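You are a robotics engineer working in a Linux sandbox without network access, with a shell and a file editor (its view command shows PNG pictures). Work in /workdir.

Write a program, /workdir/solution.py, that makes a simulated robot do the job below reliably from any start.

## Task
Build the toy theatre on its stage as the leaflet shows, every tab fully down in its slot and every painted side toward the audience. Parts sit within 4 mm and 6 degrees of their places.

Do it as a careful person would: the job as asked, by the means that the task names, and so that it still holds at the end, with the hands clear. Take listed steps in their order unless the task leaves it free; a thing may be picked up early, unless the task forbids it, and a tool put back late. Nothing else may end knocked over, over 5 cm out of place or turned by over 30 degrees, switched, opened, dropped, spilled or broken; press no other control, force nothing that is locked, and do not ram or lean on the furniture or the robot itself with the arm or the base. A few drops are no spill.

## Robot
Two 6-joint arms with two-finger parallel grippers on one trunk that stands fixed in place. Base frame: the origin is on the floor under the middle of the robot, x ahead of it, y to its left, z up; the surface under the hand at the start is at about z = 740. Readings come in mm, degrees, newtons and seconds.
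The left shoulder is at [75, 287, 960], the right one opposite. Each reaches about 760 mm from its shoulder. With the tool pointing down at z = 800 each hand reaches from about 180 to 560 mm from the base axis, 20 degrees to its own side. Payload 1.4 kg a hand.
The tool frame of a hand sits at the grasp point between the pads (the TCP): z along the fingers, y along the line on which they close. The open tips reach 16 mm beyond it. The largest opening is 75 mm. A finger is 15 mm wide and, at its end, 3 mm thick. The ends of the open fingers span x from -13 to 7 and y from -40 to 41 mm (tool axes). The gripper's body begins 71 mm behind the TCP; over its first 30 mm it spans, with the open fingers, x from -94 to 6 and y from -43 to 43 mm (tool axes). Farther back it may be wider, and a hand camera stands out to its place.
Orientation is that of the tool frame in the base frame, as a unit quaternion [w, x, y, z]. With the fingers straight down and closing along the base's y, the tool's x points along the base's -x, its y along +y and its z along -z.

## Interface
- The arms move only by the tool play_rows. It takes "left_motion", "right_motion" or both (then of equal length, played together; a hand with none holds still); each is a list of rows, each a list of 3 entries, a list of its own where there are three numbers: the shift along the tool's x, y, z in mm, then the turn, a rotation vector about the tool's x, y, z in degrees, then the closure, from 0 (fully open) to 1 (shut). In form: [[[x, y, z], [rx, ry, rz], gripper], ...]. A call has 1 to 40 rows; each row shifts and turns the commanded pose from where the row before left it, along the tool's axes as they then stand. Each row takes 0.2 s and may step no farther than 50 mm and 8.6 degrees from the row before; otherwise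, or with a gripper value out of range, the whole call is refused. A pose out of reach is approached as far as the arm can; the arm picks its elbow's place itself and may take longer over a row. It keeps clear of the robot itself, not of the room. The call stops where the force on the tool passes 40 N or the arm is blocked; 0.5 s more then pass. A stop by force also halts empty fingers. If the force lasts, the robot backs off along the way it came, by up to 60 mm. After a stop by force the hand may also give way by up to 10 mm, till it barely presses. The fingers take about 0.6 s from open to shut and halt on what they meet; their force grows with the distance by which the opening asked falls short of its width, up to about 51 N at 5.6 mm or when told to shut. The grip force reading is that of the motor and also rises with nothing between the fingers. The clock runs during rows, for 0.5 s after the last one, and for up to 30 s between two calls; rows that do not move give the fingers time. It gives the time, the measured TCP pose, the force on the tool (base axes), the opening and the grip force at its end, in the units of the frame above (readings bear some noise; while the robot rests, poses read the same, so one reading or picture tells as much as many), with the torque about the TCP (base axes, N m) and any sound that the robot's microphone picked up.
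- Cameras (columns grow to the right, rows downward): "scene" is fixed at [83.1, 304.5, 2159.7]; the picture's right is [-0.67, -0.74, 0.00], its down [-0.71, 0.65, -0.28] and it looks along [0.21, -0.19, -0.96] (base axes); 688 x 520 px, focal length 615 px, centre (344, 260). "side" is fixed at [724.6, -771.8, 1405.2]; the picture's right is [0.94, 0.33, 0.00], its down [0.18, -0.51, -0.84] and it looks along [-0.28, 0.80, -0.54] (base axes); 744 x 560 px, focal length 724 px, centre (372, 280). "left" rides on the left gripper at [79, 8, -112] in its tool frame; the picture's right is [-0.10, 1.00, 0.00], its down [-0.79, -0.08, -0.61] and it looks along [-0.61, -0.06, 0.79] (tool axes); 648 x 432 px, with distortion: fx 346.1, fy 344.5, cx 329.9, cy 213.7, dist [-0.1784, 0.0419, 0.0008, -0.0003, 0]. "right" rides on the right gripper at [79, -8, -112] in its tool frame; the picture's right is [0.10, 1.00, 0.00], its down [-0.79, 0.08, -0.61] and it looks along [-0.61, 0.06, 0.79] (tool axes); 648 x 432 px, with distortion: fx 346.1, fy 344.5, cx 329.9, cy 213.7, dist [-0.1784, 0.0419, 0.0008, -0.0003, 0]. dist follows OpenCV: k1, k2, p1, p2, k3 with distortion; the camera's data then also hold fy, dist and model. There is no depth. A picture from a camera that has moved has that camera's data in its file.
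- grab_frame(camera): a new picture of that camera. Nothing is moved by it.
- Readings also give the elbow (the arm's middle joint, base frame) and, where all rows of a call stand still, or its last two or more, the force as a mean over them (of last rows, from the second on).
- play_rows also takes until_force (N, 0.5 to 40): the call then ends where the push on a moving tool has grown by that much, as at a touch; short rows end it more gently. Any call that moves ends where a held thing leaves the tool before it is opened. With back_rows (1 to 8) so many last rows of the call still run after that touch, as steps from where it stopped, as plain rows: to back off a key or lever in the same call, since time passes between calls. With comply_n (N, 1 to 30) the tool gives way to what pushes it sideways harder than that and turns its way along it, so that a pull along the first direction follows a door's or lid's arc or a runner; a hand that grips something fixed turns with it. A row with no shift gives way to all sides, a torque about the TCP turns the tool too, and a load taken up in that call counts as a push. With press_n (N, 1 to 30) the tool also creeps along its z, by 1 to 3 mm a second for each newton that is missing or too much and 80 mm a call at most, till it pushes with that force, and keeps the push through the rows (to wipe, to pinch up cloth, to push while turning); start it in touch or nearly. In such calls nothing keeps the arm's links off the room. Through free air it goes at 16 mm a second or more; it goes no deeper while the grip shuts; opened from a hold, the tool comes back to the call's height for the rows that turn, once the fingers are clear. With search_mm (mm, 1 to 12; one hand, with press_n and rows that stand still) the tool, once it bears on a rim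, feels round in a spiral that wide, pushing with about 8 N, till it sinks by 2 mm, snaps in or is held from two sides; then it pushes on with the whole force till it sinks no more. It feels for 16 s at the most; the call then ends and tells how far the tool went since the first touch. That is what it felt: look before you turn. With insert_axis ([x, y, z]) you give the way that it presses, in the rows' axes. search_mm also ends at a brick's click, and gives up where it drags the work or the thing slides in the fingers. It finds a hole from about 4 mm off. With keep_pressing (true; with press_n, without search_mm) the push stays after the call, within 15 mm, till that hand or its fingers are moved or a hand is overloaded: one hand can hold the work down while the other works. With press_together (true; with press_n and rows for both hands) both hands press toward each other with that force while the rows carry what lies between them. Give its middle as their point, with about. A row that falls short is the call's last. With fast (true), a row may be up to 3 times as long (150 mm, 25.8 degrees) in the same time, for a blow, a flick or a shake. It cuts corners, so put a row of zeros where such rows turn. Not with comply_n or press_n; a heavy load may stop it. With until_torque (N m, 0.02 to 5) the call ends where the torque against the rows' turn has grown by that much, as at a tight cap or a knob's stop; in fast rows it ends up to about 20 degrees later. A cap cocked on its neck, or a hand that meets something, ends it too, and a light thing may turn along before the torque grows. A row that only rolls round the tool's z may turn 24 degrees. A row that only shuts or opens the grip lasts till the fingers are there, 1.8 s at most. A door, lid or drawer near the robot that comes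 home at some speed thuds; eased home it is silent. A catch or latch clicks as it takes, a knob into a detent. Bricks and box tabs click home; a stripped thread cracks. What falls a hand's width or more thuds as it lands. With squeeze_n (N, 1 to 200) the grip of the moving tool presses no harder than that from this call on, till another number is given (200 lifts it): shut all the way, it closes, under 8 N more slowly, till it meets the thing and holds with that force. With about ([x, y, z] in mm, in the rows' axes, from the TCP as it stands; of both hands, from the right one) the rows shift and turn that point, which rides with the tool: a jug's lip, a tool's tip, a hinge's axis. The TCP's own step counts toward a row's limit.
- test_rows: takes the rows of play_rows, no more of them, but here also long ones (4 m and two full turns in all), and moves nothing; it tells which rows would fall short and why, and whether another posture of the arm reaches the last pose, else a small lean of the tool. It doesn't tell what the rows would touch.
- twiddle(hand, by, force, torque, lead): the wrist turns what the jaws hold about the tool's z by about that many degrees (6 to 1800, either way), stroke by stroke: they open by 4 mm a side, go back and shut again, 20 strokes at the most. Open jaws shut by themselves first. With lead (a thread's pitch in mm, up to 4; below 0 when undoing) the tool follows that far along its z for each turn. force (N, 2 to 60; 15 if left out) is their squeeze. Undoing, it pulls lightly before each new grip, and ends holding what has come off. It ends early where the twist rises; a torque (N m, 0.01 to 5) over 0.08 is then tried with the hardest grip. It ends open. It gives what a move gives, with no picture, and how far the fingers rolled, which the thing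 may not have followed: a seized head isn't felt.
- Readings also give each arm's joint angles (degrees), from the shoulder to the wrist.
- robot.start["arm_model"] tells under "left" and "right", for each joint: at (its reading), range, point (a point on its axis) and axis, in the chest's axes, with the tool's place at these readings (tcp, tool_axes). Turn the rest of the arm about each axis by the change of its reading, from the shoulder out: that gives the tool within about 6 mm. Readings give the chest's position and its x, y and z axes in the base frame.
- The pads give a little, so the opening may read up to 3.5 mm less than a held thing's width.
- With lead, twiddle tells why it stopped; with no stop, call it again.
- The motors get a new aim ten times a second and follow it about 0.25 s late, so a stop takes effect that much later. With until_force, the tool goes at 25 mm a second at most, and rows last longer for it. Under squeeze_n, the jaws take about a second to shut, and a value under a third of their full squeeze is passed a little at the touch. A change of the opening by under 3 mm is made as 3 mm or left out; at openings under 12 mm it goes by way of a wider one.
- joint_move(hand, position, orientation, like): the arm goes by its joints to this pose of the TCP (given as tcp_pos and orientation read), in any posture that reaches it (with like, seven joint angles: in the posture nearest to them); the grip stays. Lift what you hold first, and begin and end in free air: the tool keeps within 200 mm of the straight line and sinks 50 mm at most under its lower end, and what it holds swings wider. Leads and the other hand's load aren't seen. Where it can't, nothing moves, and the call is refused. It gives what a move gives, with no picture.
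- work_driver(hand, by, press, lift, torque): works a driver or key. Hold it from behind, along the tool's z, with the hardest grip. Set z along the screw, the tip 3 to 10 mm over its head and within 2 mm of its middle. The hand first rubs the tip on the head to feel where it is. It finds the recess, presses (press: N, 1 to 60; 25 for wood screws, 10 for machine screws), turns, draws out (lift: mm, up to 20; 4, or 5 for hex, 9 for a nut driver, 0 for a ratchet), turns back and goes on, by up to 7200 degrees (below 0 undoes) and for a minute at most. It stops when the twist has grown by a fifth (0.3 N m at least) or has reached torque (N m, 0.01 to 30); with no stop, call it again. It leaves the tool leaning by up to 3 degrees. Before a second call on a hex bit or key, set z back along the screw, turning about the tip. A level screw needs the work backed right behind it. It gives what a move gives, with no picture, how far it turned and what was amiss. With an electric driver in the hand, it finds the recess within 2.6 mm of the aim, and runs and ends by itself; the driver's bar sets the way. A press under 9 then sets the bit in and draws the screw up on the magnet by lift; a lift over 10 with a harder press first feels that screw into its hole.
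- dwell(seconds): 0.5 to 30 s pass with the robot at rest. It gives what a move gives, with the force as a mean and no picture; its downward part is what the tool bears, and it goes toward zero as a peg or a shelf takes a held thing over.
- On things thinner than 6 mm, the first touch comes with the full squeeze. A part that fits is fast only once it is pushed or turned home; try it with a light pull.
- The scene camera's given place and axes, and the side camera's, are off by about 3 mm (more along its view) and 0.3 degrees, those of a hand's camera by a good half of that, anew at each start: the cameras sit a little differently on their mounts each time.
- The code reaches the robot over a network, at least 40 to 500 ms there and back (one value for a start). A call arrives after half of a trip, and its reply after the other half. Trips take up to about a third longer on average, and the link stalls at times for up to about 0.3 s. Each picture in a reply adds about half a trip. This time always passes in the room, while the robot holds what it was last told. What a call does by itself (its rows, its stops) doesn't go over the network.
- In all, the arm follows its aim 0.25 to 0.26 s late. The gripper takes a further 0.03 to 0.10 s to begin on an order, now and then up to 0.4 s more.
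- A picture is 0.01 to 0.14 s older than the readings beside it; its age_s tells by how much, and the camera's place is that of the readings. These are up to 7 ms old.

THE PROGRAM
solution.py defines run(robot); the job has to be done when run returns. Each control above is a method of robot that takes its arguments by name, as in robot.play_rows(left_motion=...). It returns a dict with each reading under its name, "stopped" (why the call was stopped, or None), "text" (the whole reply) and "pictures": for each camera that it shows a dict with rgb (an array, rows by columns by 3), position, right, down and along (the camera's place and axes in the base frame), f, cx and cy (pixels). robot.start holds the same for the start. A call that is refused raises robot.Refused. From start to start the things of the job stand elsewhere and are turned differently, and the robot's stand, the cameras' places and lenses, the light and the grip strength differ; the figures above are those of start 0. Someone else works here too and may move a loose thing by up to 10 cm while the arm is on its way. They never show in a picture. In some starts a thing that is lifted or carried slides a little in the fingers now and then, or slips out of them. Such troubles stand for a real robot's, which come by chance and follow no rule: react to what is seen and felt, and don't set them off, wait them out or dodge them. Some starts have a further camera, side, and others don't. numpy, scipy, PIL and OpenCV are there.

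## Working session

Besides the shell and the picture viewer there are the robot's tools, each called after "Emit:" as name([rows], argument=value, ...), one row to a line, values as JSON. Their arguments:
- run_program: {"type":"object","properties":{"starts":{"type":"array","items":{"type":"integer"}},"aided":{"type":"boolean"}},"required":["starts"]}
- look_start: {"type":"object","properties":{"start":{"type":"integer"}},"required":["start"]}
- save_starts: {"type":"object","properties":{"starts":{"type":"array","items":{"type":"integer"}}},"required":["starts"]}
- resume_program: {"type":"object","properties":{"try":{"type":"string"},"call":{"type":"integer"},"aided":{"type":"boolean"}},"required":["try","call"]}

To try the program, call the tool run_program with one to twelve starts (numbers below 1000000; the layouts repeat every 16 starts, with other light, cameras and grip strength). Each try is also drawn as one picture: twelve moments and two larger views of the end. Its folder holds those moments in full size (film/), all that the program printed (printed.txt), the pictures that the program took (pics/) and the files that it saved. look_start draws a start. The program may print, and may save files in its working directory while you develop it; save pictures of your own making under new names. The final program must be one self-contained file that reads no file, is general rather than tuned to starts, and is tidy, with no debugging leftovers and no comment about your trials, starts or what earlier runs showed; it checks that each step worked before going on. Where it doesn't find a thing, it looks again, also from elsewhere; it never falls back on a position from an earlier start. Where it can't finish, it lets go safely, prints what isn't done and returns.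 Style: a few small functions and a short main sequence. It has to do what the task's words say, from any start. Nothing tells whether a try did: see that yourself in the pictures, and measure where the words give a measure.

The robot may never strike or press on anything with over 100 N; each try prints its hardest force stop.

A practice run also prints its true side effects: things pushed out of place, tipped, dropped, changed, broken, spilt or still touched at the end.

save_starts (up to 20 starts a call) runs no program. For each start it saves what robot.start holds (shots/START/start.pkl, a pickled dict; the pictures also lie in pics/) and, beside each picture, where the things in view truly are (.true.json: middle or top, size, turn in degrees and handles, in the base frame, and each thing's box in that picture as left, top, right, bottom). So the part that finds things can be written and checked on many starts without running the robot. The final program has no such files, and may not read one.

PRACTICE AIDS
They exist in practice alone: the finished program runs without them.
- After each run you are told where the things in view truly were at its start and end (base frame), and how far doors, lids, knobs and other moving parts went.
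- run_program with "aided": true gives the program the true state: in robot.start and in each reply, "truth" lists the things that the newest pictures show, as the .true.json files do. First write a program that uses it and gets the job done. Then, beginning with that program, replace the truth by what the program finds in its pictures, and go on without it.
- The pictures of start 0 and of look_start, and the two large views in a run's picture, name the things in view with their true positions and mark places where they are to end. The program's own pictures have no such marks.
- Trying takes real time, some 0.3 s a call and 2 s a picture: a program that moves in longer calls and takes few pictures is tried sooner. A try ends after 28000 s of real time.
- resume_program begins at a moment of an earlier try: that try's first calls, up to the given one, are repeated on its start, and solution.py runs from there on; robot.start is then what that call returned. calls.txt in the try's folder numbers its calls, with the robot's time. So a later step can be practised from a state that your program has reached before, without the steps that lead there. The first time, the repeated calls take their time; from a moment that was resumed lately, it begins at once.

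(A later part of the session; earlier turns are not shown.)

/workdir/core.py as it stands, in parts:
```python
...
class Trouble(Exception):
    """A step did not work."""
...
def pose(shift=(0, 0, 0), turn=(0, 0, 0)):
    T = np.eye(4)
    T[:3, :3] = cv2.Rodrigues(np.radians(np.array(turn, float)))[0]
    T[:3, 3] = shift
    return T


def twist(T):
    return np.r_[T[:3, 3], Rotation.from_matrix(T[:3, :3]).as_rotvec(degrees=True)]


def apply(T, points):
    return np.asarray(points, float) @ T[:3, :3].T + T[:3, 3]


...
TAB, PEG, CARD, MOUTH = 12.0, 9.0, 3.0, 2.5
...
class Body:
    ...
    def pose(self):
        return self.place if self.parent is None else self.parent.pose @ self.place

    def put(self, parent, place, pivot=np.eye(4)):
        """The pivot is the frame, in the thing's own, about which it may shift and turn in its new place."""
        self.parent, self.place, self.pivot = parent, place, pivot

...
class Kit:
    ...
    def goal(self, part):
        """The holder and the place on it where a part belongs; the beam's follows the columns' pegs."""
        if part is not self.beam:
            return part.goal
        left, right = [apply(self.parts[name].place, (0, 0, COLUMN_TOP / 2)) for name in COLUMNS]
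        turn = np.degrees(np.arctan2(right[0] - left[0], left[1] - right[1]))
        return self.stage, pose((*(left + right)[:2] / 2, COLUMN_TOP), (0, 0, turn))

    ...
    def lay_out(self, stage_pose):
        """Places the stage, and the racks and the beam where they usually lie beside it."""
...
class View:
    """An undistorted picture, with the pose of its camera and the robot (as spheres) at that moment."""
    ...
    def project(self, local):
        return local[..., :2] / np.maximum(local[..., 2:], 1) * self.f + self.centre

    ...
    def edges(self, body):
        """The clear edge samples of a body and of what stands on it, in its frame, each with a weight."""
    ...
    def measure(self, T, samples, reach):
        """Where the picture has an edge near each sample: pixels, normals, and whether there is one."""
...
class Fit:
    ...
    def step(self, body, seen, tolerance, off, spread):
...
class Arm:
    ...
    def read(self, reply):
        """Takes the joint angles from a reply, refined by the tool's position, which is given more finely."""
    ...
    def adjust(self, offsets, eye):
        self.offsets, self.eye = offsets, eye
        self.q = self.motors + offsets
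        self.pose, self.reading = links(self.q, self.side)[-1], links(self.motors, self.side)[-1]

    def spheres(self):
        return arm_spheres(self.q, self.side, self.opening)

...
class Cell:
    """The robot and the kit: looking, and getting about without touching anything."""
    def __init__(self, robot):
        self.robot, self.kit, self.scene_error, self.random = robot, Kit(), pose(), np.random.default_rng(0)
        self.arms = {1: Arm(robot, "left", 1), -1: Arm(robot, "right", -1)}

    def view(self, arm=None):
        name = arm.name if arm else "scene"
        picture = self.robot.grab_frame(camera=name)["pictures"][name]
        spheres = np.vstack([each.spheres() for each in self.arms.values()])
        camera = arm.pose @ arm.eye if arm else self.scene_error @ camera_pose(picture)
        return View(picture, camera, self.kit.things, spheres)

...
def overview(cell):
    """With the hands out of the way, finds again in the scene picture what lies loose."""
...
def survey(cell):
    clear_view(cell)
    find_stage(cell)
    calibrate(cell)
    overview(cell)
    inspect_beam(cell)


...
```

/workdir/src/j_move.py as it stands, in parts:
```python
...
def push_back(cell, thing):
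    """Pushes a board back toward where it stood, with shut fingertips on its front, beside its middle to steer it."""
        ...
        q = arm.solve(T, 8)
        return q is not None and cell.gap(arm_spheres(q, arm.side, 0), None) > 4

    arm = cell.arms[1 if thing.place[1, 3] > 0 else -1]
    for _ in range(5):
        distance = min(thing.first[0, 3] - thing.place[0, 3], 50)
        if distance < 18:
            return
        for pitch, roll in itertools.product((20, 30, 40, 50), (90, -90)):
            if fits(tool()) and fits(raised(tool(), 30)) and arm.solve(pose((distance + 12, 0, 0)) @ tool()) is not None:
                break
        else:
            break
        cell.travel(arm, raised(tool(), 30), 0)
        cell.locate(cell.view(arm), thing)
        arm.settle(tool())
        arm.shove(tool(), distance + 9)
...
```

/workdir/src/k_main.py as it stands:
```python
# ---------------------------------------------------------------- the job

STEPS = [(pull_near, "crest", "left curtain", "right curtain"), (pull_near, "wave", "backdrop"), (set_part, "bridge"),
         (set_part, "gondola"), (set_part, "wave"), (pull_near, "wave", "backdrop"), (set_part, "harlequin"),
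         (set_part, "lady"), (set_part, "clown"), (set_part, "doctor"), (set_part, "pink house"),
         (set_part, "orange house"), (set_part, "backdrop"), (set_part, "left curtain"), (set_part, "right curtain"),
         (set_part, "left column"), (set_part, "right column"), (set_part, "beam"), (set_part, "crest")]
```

```bash
cd /workdir; cat build.sh mk.py dbgtail.py tail1.py; echo ------; cat fake.py; echo -----; cat dbg.py ld.py zoom.py
```

```text
#!/bin/sh
# usage: build.sh tail.py
cat src/[a-y]_*.py > core.py
[ -n "$1" ] && cat core.py "$1" > solution.py
exit 0
"""mk.py tail [state.pkl]: builds solution.py, with a saved state embedded for resume_program"""
import sys,base64,subprocess
s=open('dbgtail.py').read()
if len(sys.argv)>2:
    s+='STATE=%r\n'%base64.b64encode(open(sys.argv[2],'rb').read()).decode()
    s+='''def resumed(robot):
    st=pickle.loads(base64.b64decode(STATE)); r=Counter(robot,st['call']); r.start=dict(robot.start); r.start.update(START)
    r.start['pictures']={k:dict(v,rgb=np.zeros((432,648,3),'u1')) for k,v in START['pictures'].items()}
    cell=Cell(r); restore(cell,st); D['cell']=cell; return cell
'''
    import pickle,json,glob,os,numpy as np
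    d=os.path.dirname(sys.argv[2]); st=pickle.load(open('shots/%d/start.pkl'%(int(d.split('start')[1])%16),'rb'))
    keep={k:v for k,v in st.items() if k.startswith(('left_','right_','arm_model'))}
    keep['pictures']={n:{k:v for k,v in st['pictures'][n].items() if k!='rgb'} for n in ('left','right')}
    s+='START=pickle.loads(base64.b64decode(%r))\n'%base64.b64encode(pickle.dumps(keep)).decode()
open('tail.py','w').write(s+open(sys.argv[1]).read()); subprocess.run(['./build.sh','tail.py'])

# ================= DEBUG
import pickle, time, traceback, base64
np.set_printoptions(precision=1,suppress=True,linewidth=200)
class Counter:
    def __init__(s,r,n0=0): s._r=r; s.n=n0; s.start=r.start; s.Refused=r.Refused; s.t=0; s.pics=0; s.last=None
    def __getattr__(s,k):
        f=getattr(s._r,k)
        def g(**kw):
            r=f(**kw); s.n+=1; s.t=r.get('time',s.t); s.pics+=k=='grab_frame'; s.last=r
            if r.get('stopped'): print('   !stopped',k,r['stopped'][:90])
            for key in r:
                if 'out of reach' in key or 'sound' in key or 'heard' in key: print('   !',key[:80],str(r[key])[:80])
            return r
        return g
def _overlay(view,bodies,scale=1.0,gain=1.3):
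    im=cv2.resize(np.clip(view.image*gain,0,255).astype('u1'),None,fx=scale,fy=scale,interpolation=cv2.INTER_CUBIC)[...,::-1].copy()
    for b in bodies:
        s=view.edges(b)
        if not len(s): continue
        T=inv(view.pose)@b.pose; m,n,ok=view.measure(T,s,2); p=view.project(apply(T,s[:,:3])); e=np.abs(((p-m)*n).sum(1))
        for (u,v),o,ee in zip(p,ok,e):
            cv2.circle(im,(int(((u+.5)*scale-.5)*16),int(((v+.5)*scale-.5)*16)),10,(0,255,0) if o and ee<.8 else (0,0,255) if o else (255,0,255),-1,cv2.LINE_AA,4)
    return im
D={'cell':None,'k':0,'pic':0}
def state(cell):
    kit=cell.kit; idx=lambda p: None if p is None else ('arm',p.side) if isinstance(p,Arm) else ('thing',kit.things.index(p))
    return dict(call=cell.robot.n,things=[(idx(t.parent),t.place,getattr(t,'first',None)) for t in kit.things],
        arms={s:{k:getattr(a,k) for k in ('offsets','trim','way','eye','command','asked','motors','opening','aim','landings')} for s,a in cell.arms.items()})
def restore(cell,st):
    kit=cell.kit; kit.lay_out(st['things'][0][2])
    for t,(par,place,first) in zip(kit.things,st['things']):
        t.put(None if par is None else cell.arms[par[1]] if par[0]=='arm' else kit.things[par[1]],place)
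    for s,a in cell.arms.items():
        for k,v in st['arms'][s].items(): setattr(a,k,v)
        a.adjust(a.offsets,a.eye)
def save(tag):
    cell=D['cell']; pickle.dump(state(cell),open('st_%03d_%s.pkl'%(cell.robot.n,tag.replace(' ','_')),'wb'))
def wrap(name,after=None,before=None,cls=None):
    f=getattr(cls,name) if cls else globals()[name]
    def g(*a,**k):
        if before: before(*a)
        r=f(*a,**k)
        if after: after(r,*a)
        return r
    setattr(cls,name,g) if cls else globals().__setitem__(name,g)
_view=Cell.view
def view_(self,arm=None):
    D['cell']=self; v=_view(self,arm); D['pic']+=1; v.n=D['pic']
    pickle.dump((state(self),arm.name if arm else 'scene',v.pose),open('view_%03d.pkl'%v.n,'wb')); return v
Cell.view=view_
_fp=find_part
def find_part(views,part,spread):
    p0=part.place; D['k']+=1
    try:
        fit=_fp(views,part,spread); print('     fit#%d v%d %s n%d %.2f d%s mv%s'%(D['k'],views[-1].n,part.name[:8],fit.count,fit.share,np.round(fit.doubt[:3],2).tolist(),twist(inv(p0)@part.place))); return fit
    finally:
        ims=[_overlay(v,[part,D['cell'].kit.stage]) for v in views]; H=max(i.shape[0] for i in ims)
        cv2.imwrite('w%03d.jpg'%D['k'],np.hstack([np.pad(i,((0,H-i.shape[0]),(0,0),(0,0))) for i in ims]),[1,88])
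_loc=Cell.locate
def loc_(self,view,thing):
    p0=thing.place
    try: fit=_loc(self,view,thing)
    except Trouble: cv2.imwrite('fail%03d.jpg'%view.n,_overlay(view,[thing])); raise
    if VERB>1: print('       loc v%d %s n%d %.2f d%s at%s'%(view.n,thing.name,fit.count,fit.share,np.round(fit.doubt[:3],2).tolist(),twist(inv(thing.first)@thing.place)))
    return fit
Cell.locate=loc_
VERB=2
def gname(G): return 'pinch(%.0f,%.0f) z=(%.2f,%.2f,%.2f)'%(*apply(G,(-1,0,5))[1:],*G[:3,2])
wrap('next_place',after=lambda r,cell,part: print('== %s t%.0f c%d p%d %s -> %s%s cost %.1f %s open %s'%(part.name,cell.robot.t,cell.robot.n,cell.robot.pics,r[1][1].name,r[0][0].name,r[0][1][:2,3],r[1][0],gname(r[1][2]),[s.opening for s in r[1][3]])),before=lambda cell,part: save(part.name))
wrap('tab_error',after=lambda r,part,holder,slot: VERB>1 and print('       tab %.2f h %.1f'%r,twist(inv(holder.pose@slot)@part.pose@pose((0,0,-TAB)))))
wrap('release',after=lambda r,*a: print('   released',r))
wrap('grip',cls=Arm,after=lambda r,a,o: VERB>1 and print('       grip',o,a.opening))
wrap('settle',cls=Arm,after=lambda r,a,T: VERB>1 and print('       settle',(a.pose-T)[:3,3],'way',a.way.astype(int),'trim',np.round(a.trim,2).tolist()))
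wrap('sighting',after=lambda r,cell,arm,thing: r is None and print('   no sighting',arm.name,thing.name,D['pic']))
def run(robot):
    cell=Cell(Counter(robot)); D['cell']=cell
    try:
        clear_view(cell); find_stage(cell); print(twist(cell.kit.stage.place))
        cell.kit.beam.place=cell.kit.stage.place@pose((-140,0,0))
        x,m=calibrate(cell); print('cal',x,'\n',m[29:].reshape(-1,6).std(0),len(m[29:])//6,twist(cell.kit.stage.place))
        for n in ["bridge","gondola","wave","harlequin","lady","clown","doctor","pink house","orange house","backdrop","left curtain","right curtain","left column","right column"]: set_part(cell,cell.kit.parts[n])
        save('end')
    except Exception: traceback.print_exc(file=__import__('sys').stdout)
    print('\n'*60)
------
"""offline stand-in for the robot: perfect arms, no pictures"""
from dbg import *
import core
LAY=[(485,40),(388,21),(490,-4),(392,112),(388,46),(446,-85),(429,57),(480,154),(484,132),(439,-2),(523,52),(439,112),(529,111),(431,18),(386,22),(377,71)]
BEAMS={5:(-218,118,1),7:(-215,160,1),12:(-172,82,0),4:(-180,-32,0),13:(-152,0,0)}
class R: pass
def make(li,xy=None):
    r=R(); r.start=pickle.load(open(f'shots/{li}/start.pkl','rb')); cell=Cell(r); kit=cell.kit
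    kit.lay_out(pose((*(xy or LAY[li]),771)))
    x,y,roll=BEAMS.get(li,(-152,0,0)); kit.beam.place=turn_z(180)@turn_y(90) if roll else pose(); kit.lay_beam(kit.lying(kit.stage.place@pose((x,y,0))))
    for a in cell.arms.values(): a.motors=joints(home(a.side),a.side)[0]; a.adjust(a.offsets,a.eye); a.command=a.reading; a.opening=a.asked=20
    return cell
def play(self,commands,**o):
    self.rows=getattr(self,'rows',0)+len(commands); self.motors=commands[-1]; self.opening=self.asked; self.adjust(self.offsets,self.eye)
def grip(self,o): self.asked=self.opening=o
def gname(G):
    z=G[:3,2]; return 'pinch(%.0f,%.0f) z=(%.2f,%.2f,%.2f) cam(%.1f,%.1f)'%(*apply(G,(-1,0,5))[1:],*z,*G[:2,0])
def fake():
    Arm.play=play; core.FRICTION[:]=0; Arm.grip=grip; core.check_hold=lambda *a:None
    Cell.view=lambda s,a=None:None; Cell.locate=lambda *a:None; Cell.anchor=lambda *a:None; core.find=lambda *a:None
    core.spot_beam=lambda *a:None; core.beam_evidence=lambda v,T:1
if __name__=='__main__':
  import sys,traceback
  fake(); Q=[0]; V='-v' in sys.argv
  for li in map(int,[a for a in sys.argv[1:] if a[0]!='-']):
    cell=make(li); print('layout',li,LAY[li],end='\n' if V else ' '); kit=cell.kit
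    o=core.next_move
    def np_(cell,part):
        t=time.time(); r=o(cell,part); c,(h,s),st=r
        if st is None: return r
        arm,G=st[0].arm,st[0].grip
        if Q[0]: pass
        elif V: print('  %-14s'%part.name,arm.name,'->',h.name,s[:2,3],'cost %.1f'%c,gname(G),'open',[x.opening for x in st],'%.1fs'%(time.time()-t),end=' ')
        else: print('%s:%s%.0f'%(part.name[:4] if ' ' not in part.name else part.name[0]+part.name.split()[1][:3],arm.name[0].upper(),c),end=' ')
        return r
    core.next_move=np_
    for f,n,*more in [(lambda c,p:inspect_beam(c),'beam')]+STEPS+[(push_back,b) for b in kit.boards]:
        t=time.time(); r0=[getattr(a,'rows',0) for a in cell.arms.values()]; p=kit.parts.get(n,n)
        try:
            b=p.parent; x0=b and b.place[0,3]; b0=kit.beam.place; Q[0]=f is pull_near; f(cell,p,*[kit.parts[m] for m in more])
            if f is pull_near and x0!=b.place[0,3]: print('[pull %s %.0f%s]'%(b.name,x0-b.place[0,3],' parked' if norm(b0-kit.beam.place)>5 else ''),end=' ')
        except Trouble as e:
            print('\n   !!',f.__name__,p.name,'TROUBLE',e,[fr.name for fr in traceback.extract_tb(e.__traceback__)][1:],end=' ')
            if f is set_part: p.put(*kit.goal(p))
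            for a in cell.arms.values(): a.motors=joints(home(a.side),a.side)[0]; a.adjust(a.offsets,a.eye)
        if V: print('| %.1fs rows'%(time.time()-t),[getattr(a,'rows',0)-x for a,x in zip(cell.arms.values(),r0)])
    core.next_move=o; print(flush=True)
-----
import numpy as np, cv2, pickle, time
from core import *
np.set_printoptions(precision=2,suppress=True,linewidth=200)
def overlay(view,bodies,scale=1.5,crop=None,gain=1.4):
    im=cv2.resize(np.clip(view.image*gain,0,255).astype('u1'),None,fx=scale,fy=scale,interpolation=cv2.INTER_CUBIC)[...,::-1].copy()
    for b in bodies:
        s=view.edges(b)
        if not len(s): continue
        T=inv(view.pose)@b.pose; m,n,ok=view.measure(T,s,2); p=view.project(apply(T,s[:,:3])); e=np.abs(((p-m)*n).sum(1))
        for (u,v),o,ee in zip(p,ok,e):
            cv2.circle(im,(int(((u+.5)*scale-.5)*16),int(((v+.5)*scale-.5)*16)),14,(0,255,0) if o and ee<.8 else (0,0,255) if o else (255,0,255),-1,cv2.LINE_AA,4)
    if crop is not None: im=im[int(crop[1]*scale):int(crop[3]*scale),int(crop[0]*scale):int(crop[2]*scale)]
    return im
def sheet(ims,n):
    H=max(a.shape[0] for a in ims);W=max(a.shape[1] for a in ims); ims=[np.pad(a,((0,H-a.shape[0]),(0,W-a.shape[1]),(0,0))) for a in ims]
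    ims+= [ims[0]*0]*(-len(ims)%n)
    return np.vstack([np.hstack(ims[i:i+n]) for i in range(0,len(ims),n)])
def plane(view,o,a,b,na,nb):
    A,B=np.meshgrid(np.arange(na),np.arange(nb)); P=np.array(o,float)+A[...,None]*np.array(a,float)+B[...,None]*np.array(b,float)
    return np.clip(cv2.remap(view.image,view.project(apply(inv(view.pose),P)).astype('f4'),None,cv2.INTER_CUBIC),0,255).astype('u1')[...,::-1].copy()
from dbg import *
import glob,json,os,re,core
src=open('dbgtail.py').read(); exec(src[src.index('def restore'):src.index('def save')])
class R: pass
def rundir(k): return glob.glob('runs/%03d_*'%k)[0]
def load(k,n):
    d=rundir(k); r=R(); r.start=pickle.load(open('shots/%d/start.pkl'%(int(d.split('start')[1])%16),'rb')); cell=Cell(r)
    st,name,P=pickle.load(open(d+'/view_%03d.pkl'%n,'rb'))
    for s,a in st['arms'].items():
        if 'reading' in a: a['motors']=joints(a.pop('reading'),s)[0]
    restore(cell,st)
    files=[f for f in sorted(glob.glob(d+'/pics/*.png'),key=lambda f:int(os.path.basename(f).split('_')[0])) if not os.path.basename(f).startswith('000')]
    f=files[n-1]; assert name in f,(f,name)
    pic=json.load(open(f[:-4]+'.json')); pic['rgb']=cv2.imread(f)[...,::-1].copy()
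    for a,b in (('f','focal_px'),('f','fx')):
        if a not in pic and b in pic: pic[a]=pic[b]
    return cell,View(pic,P,cell.kit.things,np.vstack([a.spheres() for a in cell.arms.values()]))
from ld import *
import sys
def zoom(v,part,half=45,scale=5,extra=[]):
    c=v.project(apply(inv(v.pose)@part.pose,(0,0,15))); c=np.clip(c,half,v.size-half-1).astype(int)
    return overlay(v,[part]+extra,scale,(c[0]-half,c[1]-half,c[0]+half,c[1]+half))
def pair(k,n,name):
    cell,other=load(k,n); _,own=load(k,n-1); own.things=cell.kit.things; part=cell.kit.parts[name]; st=cell.kit.stage
    cell.locate(own,st); cell.anchor(other,st); return cell,own,other,part
if __name__=='__main__':
    k=int(sys.argv[1]); A=[];B=[]
    for a in sys.argv[2:]:
        n,name=a.split(':'); cell,own,other,part=pair(k,int(n),name); p0=part.place
        f=find_part([own,other],part,IN_HAND); print(n,f.count,f.share,f.doubt,twist(inv(p0)@part.place),twist(inv(part.goal[0].pose@part.goal[1])@part.pose),apply(inv(part.pose),other.pose[:3,3]))
        A.append(zoom(own,part,100,2.1,[cell.kit.stage])); B.append(zoom(other,part,42,5,[cell.kit.stage]))
    cv2.imwrite('v/a.png',sheet(A+B,len(A)))
```

View /workdir/start0/pics/000_side.png

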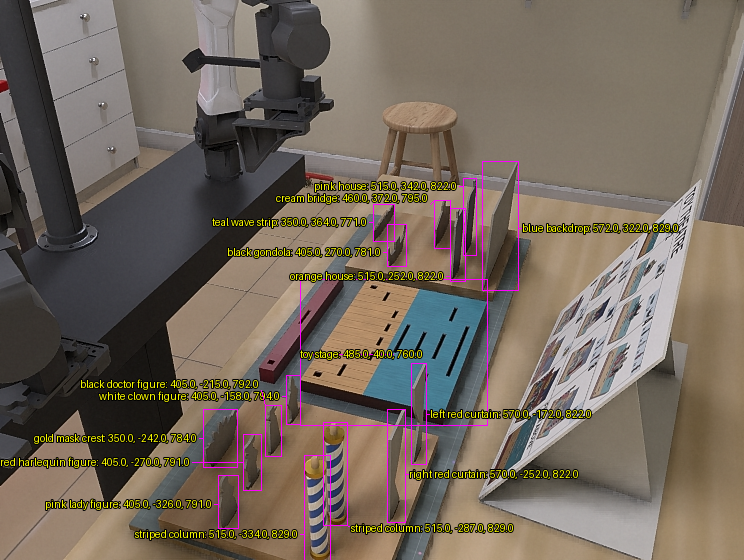

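View /workdir/start0/pics/000_scene.png

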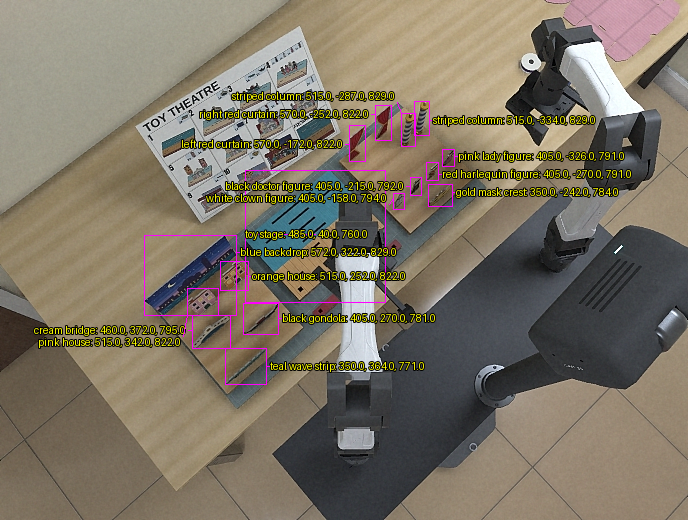

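```bash
cd /workdir; cat layouts.txt | head -60; ls runs; ls runs/015_start13 | head -30; cat runs/015_start13/calls.txt | head -30
```

```text
== 0 [485.0, 40.0, 760.0] -90.0 [270.0, 200.0, 22.0] ['scene', 'right', 'left', 'side'] [258.8, 87.3, 1012.6] [263.3, -460.3, 969.2] [-0.0, -0.1, 959.8]
    black doctor figure    [ -80. -255.   32.] [29.0, 3.0, 76.0] 0 1 
    black gondola          [-80. 230.  21.] [101.0, 3.0, 54.0] 0 0 
    blue backdrop          [ 87. 282.  69.] [216.0, 3.0, 150.0] 0 2 
    cream bridge           [-25. 332.  35.] [100.0, 3.0, 82.0] 0 0 
    gold mask crest        [-135. -282.   24.] [71.0, 3.0, 60.0] 0 0 
    left red curtain       [  85. -212.   62.] [45.0, 3.0, 136.0] 0 1 
    orange house           [ 30. 212.  62.] [60.0, 3.0, 137.0] 0 0 
    pink house             [ 30. 302.  62.] [59.0, 3.0, 137.0] 0 0 
    pink lady figure       [ -80. -366.   31.] [29.0, 3.0, 75.0] 0 1 
    red harlequin figure   [ -80. -310.   31.] [30.0, 3.0, 74.0] 0 0 
    right red curtain      [  85. -292.   62.] [46.0, 3.0, 136.0] 0 1 
    striped column         [  30. -374.   69.] [21.0, 21.0, 150.0] 0 0 
    striped column         [  30. -327.   69.] [21.0, 21.0, 150.0] 0 0 
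    teal wave strip        [-135.  324.   11.] [114.0, 3.0, 34.0] 0 0 
    white clown figure     [ -80. -198.   34.] [29.0, 3.0, 81.0] 0 1 
== 1 [388.0, 21.0, 760.0] -91.0 [270.0, 200.0, 22.0] ['scene', 'right', 'left', 'side'] [316.1, 103.5, 972.2] [314.9, -114.1, 971.0] [-0.2, -0.1, 959.8]
    black doctor figure    [ -83. -253.   32.] [29.0, 3.0, 76.0] 0 1 
    black gondola          [-78. 231.  21.] [101.0, 3.0, 54.0] 0 0 
    blue backdrop          [ 89. 282.  69.] [216.0, 3.0, 150.0] 0 2 
    cream bridge           [-23. 333.  35.] [100.0, 3.0, 82.0] 0 0 
    gold mask crest        [-138. -280.   24.] [71.0, 3.0, 60.0] 0 0 
    left red curtain       [  83. -213.   62.] [45.0, 3.0, 136.0] 0 1 
    orange house           [ 31. 212.  62.] [60.0, 3.0, 137.0] 0 0 
    pink house             [ 32. 302.  62.] [59.0, 3.0, 137.0] 0 0 
    pink lady figure       [ -84. -366.   31.] [29.0, 3.0, 75.0] 0 1 
    red harlequin figure   [ -83. -309.   31.] [30.0, 3.0, 74.0] 0 0 
    right red curtain      [  82. -293.   62.] [46.0, 3.0, 136.0] 0 1 
    striped column         [  27. -375.   69.] [21.0, 21.0, 150.0] 0 0 
    striped column         [  27. -328.   69.] [21.0, 21.0, 150.0] 0 0 
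    teal wave strip        [-133.  325.   11.] [114.0, 3.0, 34.0] 0 0 
    white clown figure     [ -83. -197.   34.] [29.0, 3.0, 81.0] 0 1 
== 2 [490.0, -4.0, 760.0] -90.0 [270.0, 200.0, 22.0] ['scene', 'right', 'left', 'side'] [276.0, 445.4, 1019.3] [336.6, -205.8, 970.8] [-0.2, -0.0, 959.9]
    black doctor figure    [ -80. -255.   32.] [29.0, 3.0, 76.0] 0 1 
    black gondola          [-79. 229.  21.] [101.0, 3.0, 54.0] 0 0 
    blue backdrop          [ 87. 282.  69.] [216.0, 3.0, 150.0] 0 2 
    cream bridge           [-24. 332.  35.] [100.0, 3.0, 82.0] 0 0 
    gold mask crest        [-135. -282.   24.] [71.0, 3.0, 60.0] 0 0 
    left red curtain       [  85. -212.   62.] [45.0, 3.0, 136.0] 0 1 
    orange house           [ 31. 212.  62.] [60.0, 3.0, 137.0] 0 0 
    pink house             [ 31. 302.  62.] [59.0, 3.0, 137.0] 0 0 
    pink lady figure       [ -81. -366.   31.] [29.0, 3.0, 75.0] 0 1 
    red harlequin figure   [ -80. -310.   31.] [30.0, 3.0, 74.0] 0 0 
    right red curtain      [  85. -292.   62.] [46.0, 3.0, 136.0] 0 1 
    striped column         [  29. -374.   69.] [21.0, 21.0, 150.0] 0 0 
    striped column         [  29. -327.   69.] [21.0, 21.0, 150.0] 0 0 
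    teal wave strip        [-134.  324.   11.] [114.0, 3.0, 34.0] 0 0 
    white clown figure     [ -80. -199.   34.] [29.0, 3.0, 81.0] 0 1 
== 3 [392.0, 112.0, 760.0] -89.0 [270.0, 200.0, 22.0] ['scene', 'right', 'left', 'side'] [309.1, 244.0, 970.5] [267.0, -61.2, 970.9] [0.2, 0.1, 960.1]
    black doctor figure    [ -82. -254.   32.] [29.0, 3.0, 76.0] 0 1 
    black gondola          [-79. 230.  21.] [101.0, 3.0, 54.0] 0 0 
    blue backdrop          [ 89. 281.  69.] [216.0, 3.0, 150.0] 0 2 
    cream bridge           [-23. 332.  35.] [100.0, 3.0, 82.0] 0 0 
    gold mask crest        [-138. -281.   24.] [71.0, 3.0, 60.0] 0 0 
    left red curtain       [  83. -212.   62.] [45.0, 3.0, 136.0] 0 1 
    orange house           [ 32. 212.  62.] [60.0, 3.0, 137.0] 0 0 
    pink house             [ 32. 302.  62.] [59.0, 3.0, 137.0] 0 0 
    pink lady figure       [ -83. -366.   31.] [29.0, 3.0, 75.0] 0 1 
    red harlequin figure   [ -82. -310.   31.] [30.0, 3.0, 74.0] 0 0 
    right red curtain      [  82. -292.   62.] [46.0, 3.0, 136.0] 0 1 
002_start1
003_start0
004_start13
005_start13
006_start13
007_start13
008_start13
009_start13
010_start13
011_start13
012_start13
013_start13
014_start13
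015_start13
016_start13
calls.txt
film
film.png
pics
printed.txt
solution.py
st_037_bridge.pkl
st_064_gondola.pkl
st_093_wave.pkl
st_127_harlequin.pkl
st_157_lady.pkl
st_217_clown.pkl
st_248_doctor.pkl
st_284_pink_house.pkl
st_320_orange_house.pkl
st_354_backdrop.pkl
st_381_left_curtain.pkl
view_001.pkl
view_002.pkl
view_003.pkl
view_004.pkl
view_005.pkl
view_006.pkl
view_007.pkl
view_008.pkl
view_009.pkl
view_010.pkl
view_011.pkl
view_012.pkl
view_013.pkl
1 4.5 s play_rows
2 5.3 s joint_move
3 9.3 s play_rows
4 10.1 s joint_move
5 10.2 s grab_frame
6 21.1 s play_rows
7 23.5 s play_rows
8 23.6 s grab_frame
9 27.6 s play_rows
10 27.7 s grab_frame
11 32.3 s play_rows
12 32.4 s grab_frame
13 37.0 s play_rows
14 37.1 s grab_frame
15 46.3 s play_rows
16 46.4 s grab_frame
17 54.6 s play_rows
18 54.7 s grab_frame
19 58.7 s play_rows
20 58.8 s grab_frame
21 65.0 s play_rows
22 73.8 s play_rows
23 77.6 s play_rows
24 77.6 s grab_frame
25 82.1 s play_rows
26 82.2 s grab_frame
27 87.4 s play_rows
28 87.5 s grab_frame
29 92.8 s play_rows
30 92.9 s grab_frame
```

```bash
cd /workdir; python3 - <<'E'
import re
s=open('src/j_move.py').read()
s=s.replace("itertools.product((20, 30, 40, 50), (90, -90))","itertools.product((20, 10, 30, 0, 40), (90, -90))")
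open('src/j_move.py','w').write(s)
s=open('src/k_main.py').read()
s+='''

def run(robot):
    cell = Cell(robot)
    survey(cell)
    for step, *names in STEPS:
        step(cell, *[cell.kit.parts[name] for name in names])
    for thing in cell.kit.boards:
        push_back(cell, thing)
    overview(cell)
'''
open('src/k_main.py','w').write(s)
E
cat > dbgtail.py <<'E'

# ================= DEBUG
import pickle, time, traceback, base64, sys
np.set_printoptions(precision=1,suppress=True,linewidth=200)
class Counter:
    def __init__(s,r,n0=0): s._r=r; s.n=n0; s.start=r.start; s.Refused=r.Refused; s.t=0; s.pics=0; s.last=None
    def __getattr__(s,k):
        f=getattr(s._r,k)
        def g(**kw):
            r=f(**kw); s.n+=1; s.t=r.get('time',s.t); s.pics+=k=='grab_frame'; s.last=r
            if r.get('stopped'): print('   !stopped c%d'%s.n,k,r['stopped'][:120])
            for key in r:
                if 'out of reach' in key or 'sound' in key or 'heard' in key: print('   ! c%d'%s.n,key[:80],str(r[key])[:80])
            return r
        return g
def _overlay(view,bodies,scale=1.0,gain=1.3):
    im=cv2.resize(np.clip(view.image*gain,0,255).astype('u1'),None,fx=scale,fy=scale,interpolation=cv2.INTER_CUBIC)[...,::-1].copy()
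    for b in bodies:
        s=view.edges(b)
        if not len(s): continue
        T=inv(view.pose)@b.pose; m,n,ok=view.measure(T,s,2); p=view.project(apply(T,s[:,:3])); e=np.abs(((p-m)*n).sum(1))
        for (u,v),o,ee in zip(p,ok,e):
            cv2.circle(im,(int(((u+.5)*scale-.5)*16),int(((v+.5)*scale-.5)*16)),10,(0,255,0) if o and ee<.8 else (0,0,255) if o else (255,0,255),-1,cv2.LINE_AA,4)
    return im
D={'cell':None,'k':0,'pic':0}
ARMKEYS=('offsets','trim','way','eye','command','asked','motors','opening','aim','landings')
def state(cell):
    kit=cell.kit; idx=lambda p: None if p is None else ('arm',p.side) if isinstance(p,Arm) else ('thing',kit.things.index(p))
    return dict(call=cell.robot.n,things=[(idx(t.parent),t.place,t.first,t.pivot) for t in kit.things],scene_error=cell.scene_error,
        arms={s:{k:getattr(a,k) for k in ARMKEYS} for s,a in cell.arms.items()})
def restore(cell,st):
    kit=cell.kit; kit.lay_out(st['things'][0][2]); cell.scene_error=st['scene_error']
    for t,(par,place,first,pivot) in zip(kit.things,st['things']):
        t.put(None if par is None else cell.arms[par[1]] if par[0]=='arm' else kit.things[par[1]],place,pivot); t.first=first
    for s,a in cell.arms.items():
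        for k,v in st['arms'][s].items(): setattr(a,k,v)
        a.adjust(a.offsets,a.eye)
def save(tag):
    cell=D['cell']; pickle.dump(state(cell),open('st_%03d_%s.pkl'%(cell.robot.n,tag.replace(' ','_')),'wb'))
def wrap(name,after=None,before=None,cls=None):
    if not cls and name not in globals(): return
    f=getattr(cls,name) if cls else globals()[name]
    def g(*a,**k):
        if before: before(*a)
        r=f(*a,**k)
        if after: after(r,*a)
        return r
    g.__name__=name
    setattr(cls,name,g) if cls else globals().__setitem__(name,g)
    for i,s in enumerate(STEPS):
        if s[0] is f: STEPS[i]=(g,*s[1:])
_view=Cell.view
def view_(self,arm=None):
    D['cell']=self; v=_view(self,arm); D['pic']+=1; v.n=D['pic']
    pickle.dump((state(self),arm.name if arm else 'scene',v.pose),open('view_%03d.pkl'%v.n,'wb')); return v
Cell.view=view_
_find=find
def find(views,body,*a):
    p0=body.place; board=body in D['cell'].kit.boards
    try:
        fit=_find(views,body,*a)
        if board: print('       loc v%d %s n%d %.2f at%s'%(views[-1].n,body.name,fit.count,fit.share,twist(inv(body.first)@body.place)))
        else: print('     fit v%d %s n%d %.2f d%s mv%s'%(views[-1].n,body.name[:8],fit.count,fit.share,np.round(fit.doubt[:3],2).tolist(),twist(inv(p0)@body.place)))
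        return fit
    except Trouble:
        print('   !find failed v%d'%views[-1].n,body.name); raise
def stamp(): r=D['cell'].robot; return 't%.0f c%d p%d'%(r.t,r.n,r.pics)
def gname(G): return 'pinch(%.0f,%.0f) z=(%.2f,%.2f,%.2f)'%(*apply(G,(-1,0,5))[1:],*G[:3,2])
wrap('set_part',before=lambda cell,part: (save(part.name),print('== %s %s'%(part.name,stamp()))))
wrap('pull_near',before=lambda cell,part,*a: (save('pull '+part.name),print('== pull %s %s'%(part.parent.name,stamp()))))
wrap('push_back',before=lambda cell,b: (save('push '+b.name),print('== push %s %s'%(b.name,stamp()))))
wrap('pick',before=lambda cell,part,st: print('   pick %s %s %s cost %.1f %s open %d'%(part.name,stamp(),st.arm.name,st.cost,gname(st.grip),st.opening)))
wrap('insert',before=lambda cell,arm,part,holder,slot: print('   insert',stamp(),holder.name,slot[:3,3]))
wrap('tab_error',after=lambda r,part,seat: print('       tab %.2f h %.1f'%r,twist(inv(seat)@part.pose@pose((0,0,-TAB)))))
wrap('seated',after=lambda r,kit,part: print('   seated',part.name,r,twist(inv(kit.goal(part)[1])@part.place)))
wrap('grip',cls=Arm,after=lambda r,a,o: print('       grip',o,a.opening))
wrap('shove',cls=Arm,after=lambda r,a,T,d: print('       shove %.0f'%d,stamp(),(a.pose-T)[:3,3]))
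wrap('sighting',after=lambda r,cell,arm,thing: r is None and print('   no sighting',arm.name,thing.name,D['pic']))
wrap('calibrate',after=lambda r,cell: (save('cal'),print('cal',stamp(),twist(cell.kit.stage.place),[a.offsets for a in cell.arms.values()])))
wrap('inspect_beam',after=lambda r,cell: print('beam',stamp(),twist(inv(cell.kit.stage.first)@cell.kit.beam.place)))
wrap('spot_beam',after=lambda r,kit,view: print('       spot',twist(inv(kit.stage.first)@kit.beam.place)))
_init=Trouble.__init__
def init_(self,*a): _init(self,*a); print('   !TROUBLE',*a,D['cell'] and stamp(),[f.name for f in traceback.extract_stack()[:-1] if len(f.name)>1][-5:])
Trouble.__init__=init_
_run=run
def run(robot):
    try: main(robot); print('done',stamp()); save('end')
    except Exception: traceback.print_exc(file=sys.stdout)
    print('\n'*60)
def main(robot): _run(Counter(robot))
E
echo > tail0.py; python3 mk.py tail0.py; python3 -c "import solution"; cat > ld.py <<'E'
from dbg import *
import glob,json,os,re,core
src=open('dbgtail.py').read(); exec(src[src.index('def restore'):src.index('def save')])
class R: pass
def rundir(k): return glob.glob('runs/%03d_*'%k)[0]
def picture(f):
    pic=json.load(open(f[:-4]+'.json')); pic['rgb']=cv2.imread(f)[...,::-1].copy()
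    for a,b in (('f','focal_px'),('f','fx')):
        if a not in pic and b in pic: pic[a]=pic[b]
    return pic
def blank(k):
    r=R(); r.start=pickle.load(open('shots/%d/start.pkl'%(int(rundir(k).split('start')[1])%16),'rb')); return Cell(r)
def load(k,n):
    d=rundir(k); cell=blank(k)
    st,name,P=pickle.load(open(d+'/view_%03d.pkl'%n,'rb'))
    restore(cell,st)
    files=[f for f in sorted(glob.glob(d+'/pics/*.png'),key=lambda f:int(os.path.basename(f).split('_')[0])) if not os.path.basename(f).startswith('000')]
    f=files[n-1]; assert name in f,(f,name)
    return cell,View(picture(f),P,cell.kit.things,np.vstack([a.spheres() for a in cell.arms.values()]))
E
```

```text
(no output)
```

Emit:
run_program(starts=[13])

```text
start 13: the program ran to its end; ended at 391 s after 127 calls; force stops 0; side effects: none; picture: runs/017_start13/film.png
truly, at the start (base frame, mm): toy stage middle [431.0, 18.0, 760.0], turned -91.0 degrees; cream bridge middle [411.0, 351.0, 795.0], turned -91.0 degrees; black gondola middle [354.0, 249.0, 781.0], turned -91.0 degrees; teal wave strip middle [300.0, 344.0, 771.0], turned -91.0 degrees; red harlequin figure middle [346.0, -291.0, 791.0], turned -91.0 degrees; pink lady figure middle [345.0, -347.0, 791.0], turned -91.0 degrees; white clown figure middle [348.0, -179.0, 794.0], turned -91.0 degrees; black doctor figure middle [347.0, -235.0, 792.0], turned -91.0 degrees; orange house middle [464.0, 230.0, 822.0], turned -91.0 degrees; pink house middle [465.0, 320.0, 822.0], turned -91.0 degrees; blue backdrop middle [522.0, 299.0, 829.0], turned -91.0 degrees; left red curtain middle [512.0, -195.0, 822.0], turned -91.0 degrees; right red curtain middle [511.0, -275.0, 822.0], turned -91.0 degrees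; gold mask crest middle [291.0, -262.0, 784.0], turned -91.0 degrees; striped column middle [456.0, -309.0, 829.0], turned -91.0 degrees; striped column middle [455.0, -356.0, 829.0], turned -91.0 degrees
truly, at the end (base frame, mm): toy stage middle [431.0, 18.0, 760.0], turned -91.0 degrees; cream bridge middle [489.0, 18.0, 800.0], turned -91.0 degrees; black gondola middle [461.0, 18.0, 786.0], turned -91.0 degrees; teal wave strip middle [433.0, 18.0, 776.0], turned -91.0 degrees; red harlequin figure middle [346.0, -291.0, 791.0], turned -91.0 degrees; pink lady figure middle [345.0, -347.0, 791.0], turned -91.0 degrees; white clown figure middle [348.0, -179.0, 794.0], turned -91.0 degrees; black doctor figure middle [347.0, -235.0, 792.0], turned -91.0 degrees; orange house middle [464.0, 230.0, 822.0], turned -91.0 degrees; pink house middle [465.0, 320.0, 822.0], turned -91.0 degrees; blue backdrop middle [522.0, 299.0, 829.0], turned -91.0 degrees; left red curtain middle [512.0, -195.0, 822.0], turned -91.0 degrees; right red curtain middle [511.0, -275.0, 822.0], turned -91.0 degrees; gold mask crest middle [291.0, -262.0, 784.0], turned -91.0 degrees; striped column middle [456.0, -309.0, 829.0], turned -91.0 degrees; striped column middle [455.0, -356.0, 829.0], turned -91.0 degrees
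-0.2]
       loc v33 stage n314 0.92 at[ 0.9  2.3  1.8  0.3 -0.1 -0.1]
     fit v33 gondola n73 0.83 d[0.18, 0.15, 0.17] mv[ 0.2  0.5 -0.1  0.4 -0.  -0.2]
       tab 0.83 h 14.9 [-0.5  0.8  2.9  0.4  0.2 -0.1]
       tab 0.67 h 6.2 [ 0.5  0.7 -5.8  0.3  0.1 -0.1]
       grip 15.0 15.1
       loc v34 stage n338 0.98 at[-0.3 -2.2  1.9 -0.3 -0.2 -0.2]
       loc v35 stage n297 0.88 at[ 1.2  1.9  2.5  0.4 -0.1 -0.1]
     fit v35 gondola n103 0.85 d[0.13, 0.3, 0.18] mv[ 0.2  0.5 -0.2 -0.1 -0.  -0.1]
   seated gondola True [ 0.2  0.5 -0.2 -0.1 -0.  -0.1]
== wave t307 c102 p35
   pick wave t307 c102 p35 left cost 5.2 pinch(16,16) z=(0.00,-0.00,-1.00) open 29
       loc v36 left rack n225 0.89 at[-3.7  1.8 -0.9  0.7  0.2 -0. ]
       grip 0 2.2
   insert t330 c109 p36 stage [2. 0. 0.]
       loc v37 stage n264 0.97 at[-0.7 -1.6  1.7 -0.2 -0.1 -0.2]
       loc v38 stage n216 0.91 at[ 0.4  0.5  0.6  0.1 -0.  -0.4]
     fit v38 wave n80 0.82 d[0.29, 0.13, 0.16] mv[-0.1 -0.9 -2.   2.6  0.1 -0.3]
       tab 0.59 h 15.5 [ 0.3  0.6  3.5 -0.2 -0.1 -0.1]
       loc v39 stage n229 0.94 at[-1.  -1.3  1.7 -0.1 -0.1 -0.3]
       loc v40 stage n236 0.99 at[ 0.8  0.9  2.6  0.2 -0.2 -0.5]
     fit v40 wave n69 0.77 d[0.31, 0.14, 0.19] mv[-0.1  0.1  0.1  0.   0.  -0.3]
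       tab 0.64 h 15.5 [ 0.6  0.4  3.5 -0.2 -0.1 -0.1]
       tab 0.67 h 3.7 [-0.6  0.6 -8.3  0.2  0.1 -0.2]
       grip 29.0 29.2
       loc v41 stage n256 0.97 at[-0.  -0.7  2.5 -0.1 -0.1 -0.2]
       loc v42 stage n231 0.98 at[ 0.9  1.1  2.9  0.2 -0.2 -0.5]
     fit v42 wave n80 0.81 d[0.31, 0.26, 0.19] mv[ 1.1  0.3 -9.5  0.3 -4.  -0.1]
   seated wave False [ 1.1  0.3 -9.5  0.3 -4.  -0.1]
   !TROUBLE no grip reaches both its place and its goal t391 c127 p42 ['<module>', 'run', 'main', 'run', 'set_part']
Traceback (most recent call last):
  File "solution.py", line 1416, in run
    try: main(robot); print('done',stamp()); save('end')
         ~~~~^^^^^^^
  File "solution.py", line 1419, in main
    def main(robot): _run(Counter(robot))
                     ~~~~^^^^^^^^^^^^^^^^
  File "solution.py", line 1326, in run
    step(cell, *[cell.kit.parts[name] for name in names])
    ~~~~^^^^^^^^^^^^^^^^^^^^^^^^^^^^^^^^^^^^^^^^^^^^^^^^^
  File "solution.py", line 1374, in g
    r=f(*a,**k)
  File "solution.py", line 1218, in set_part
    raise Trouble("no grip reaches both its place and its goal")
<run_path>.Trouble: no grip reaches both its place and its goal
```

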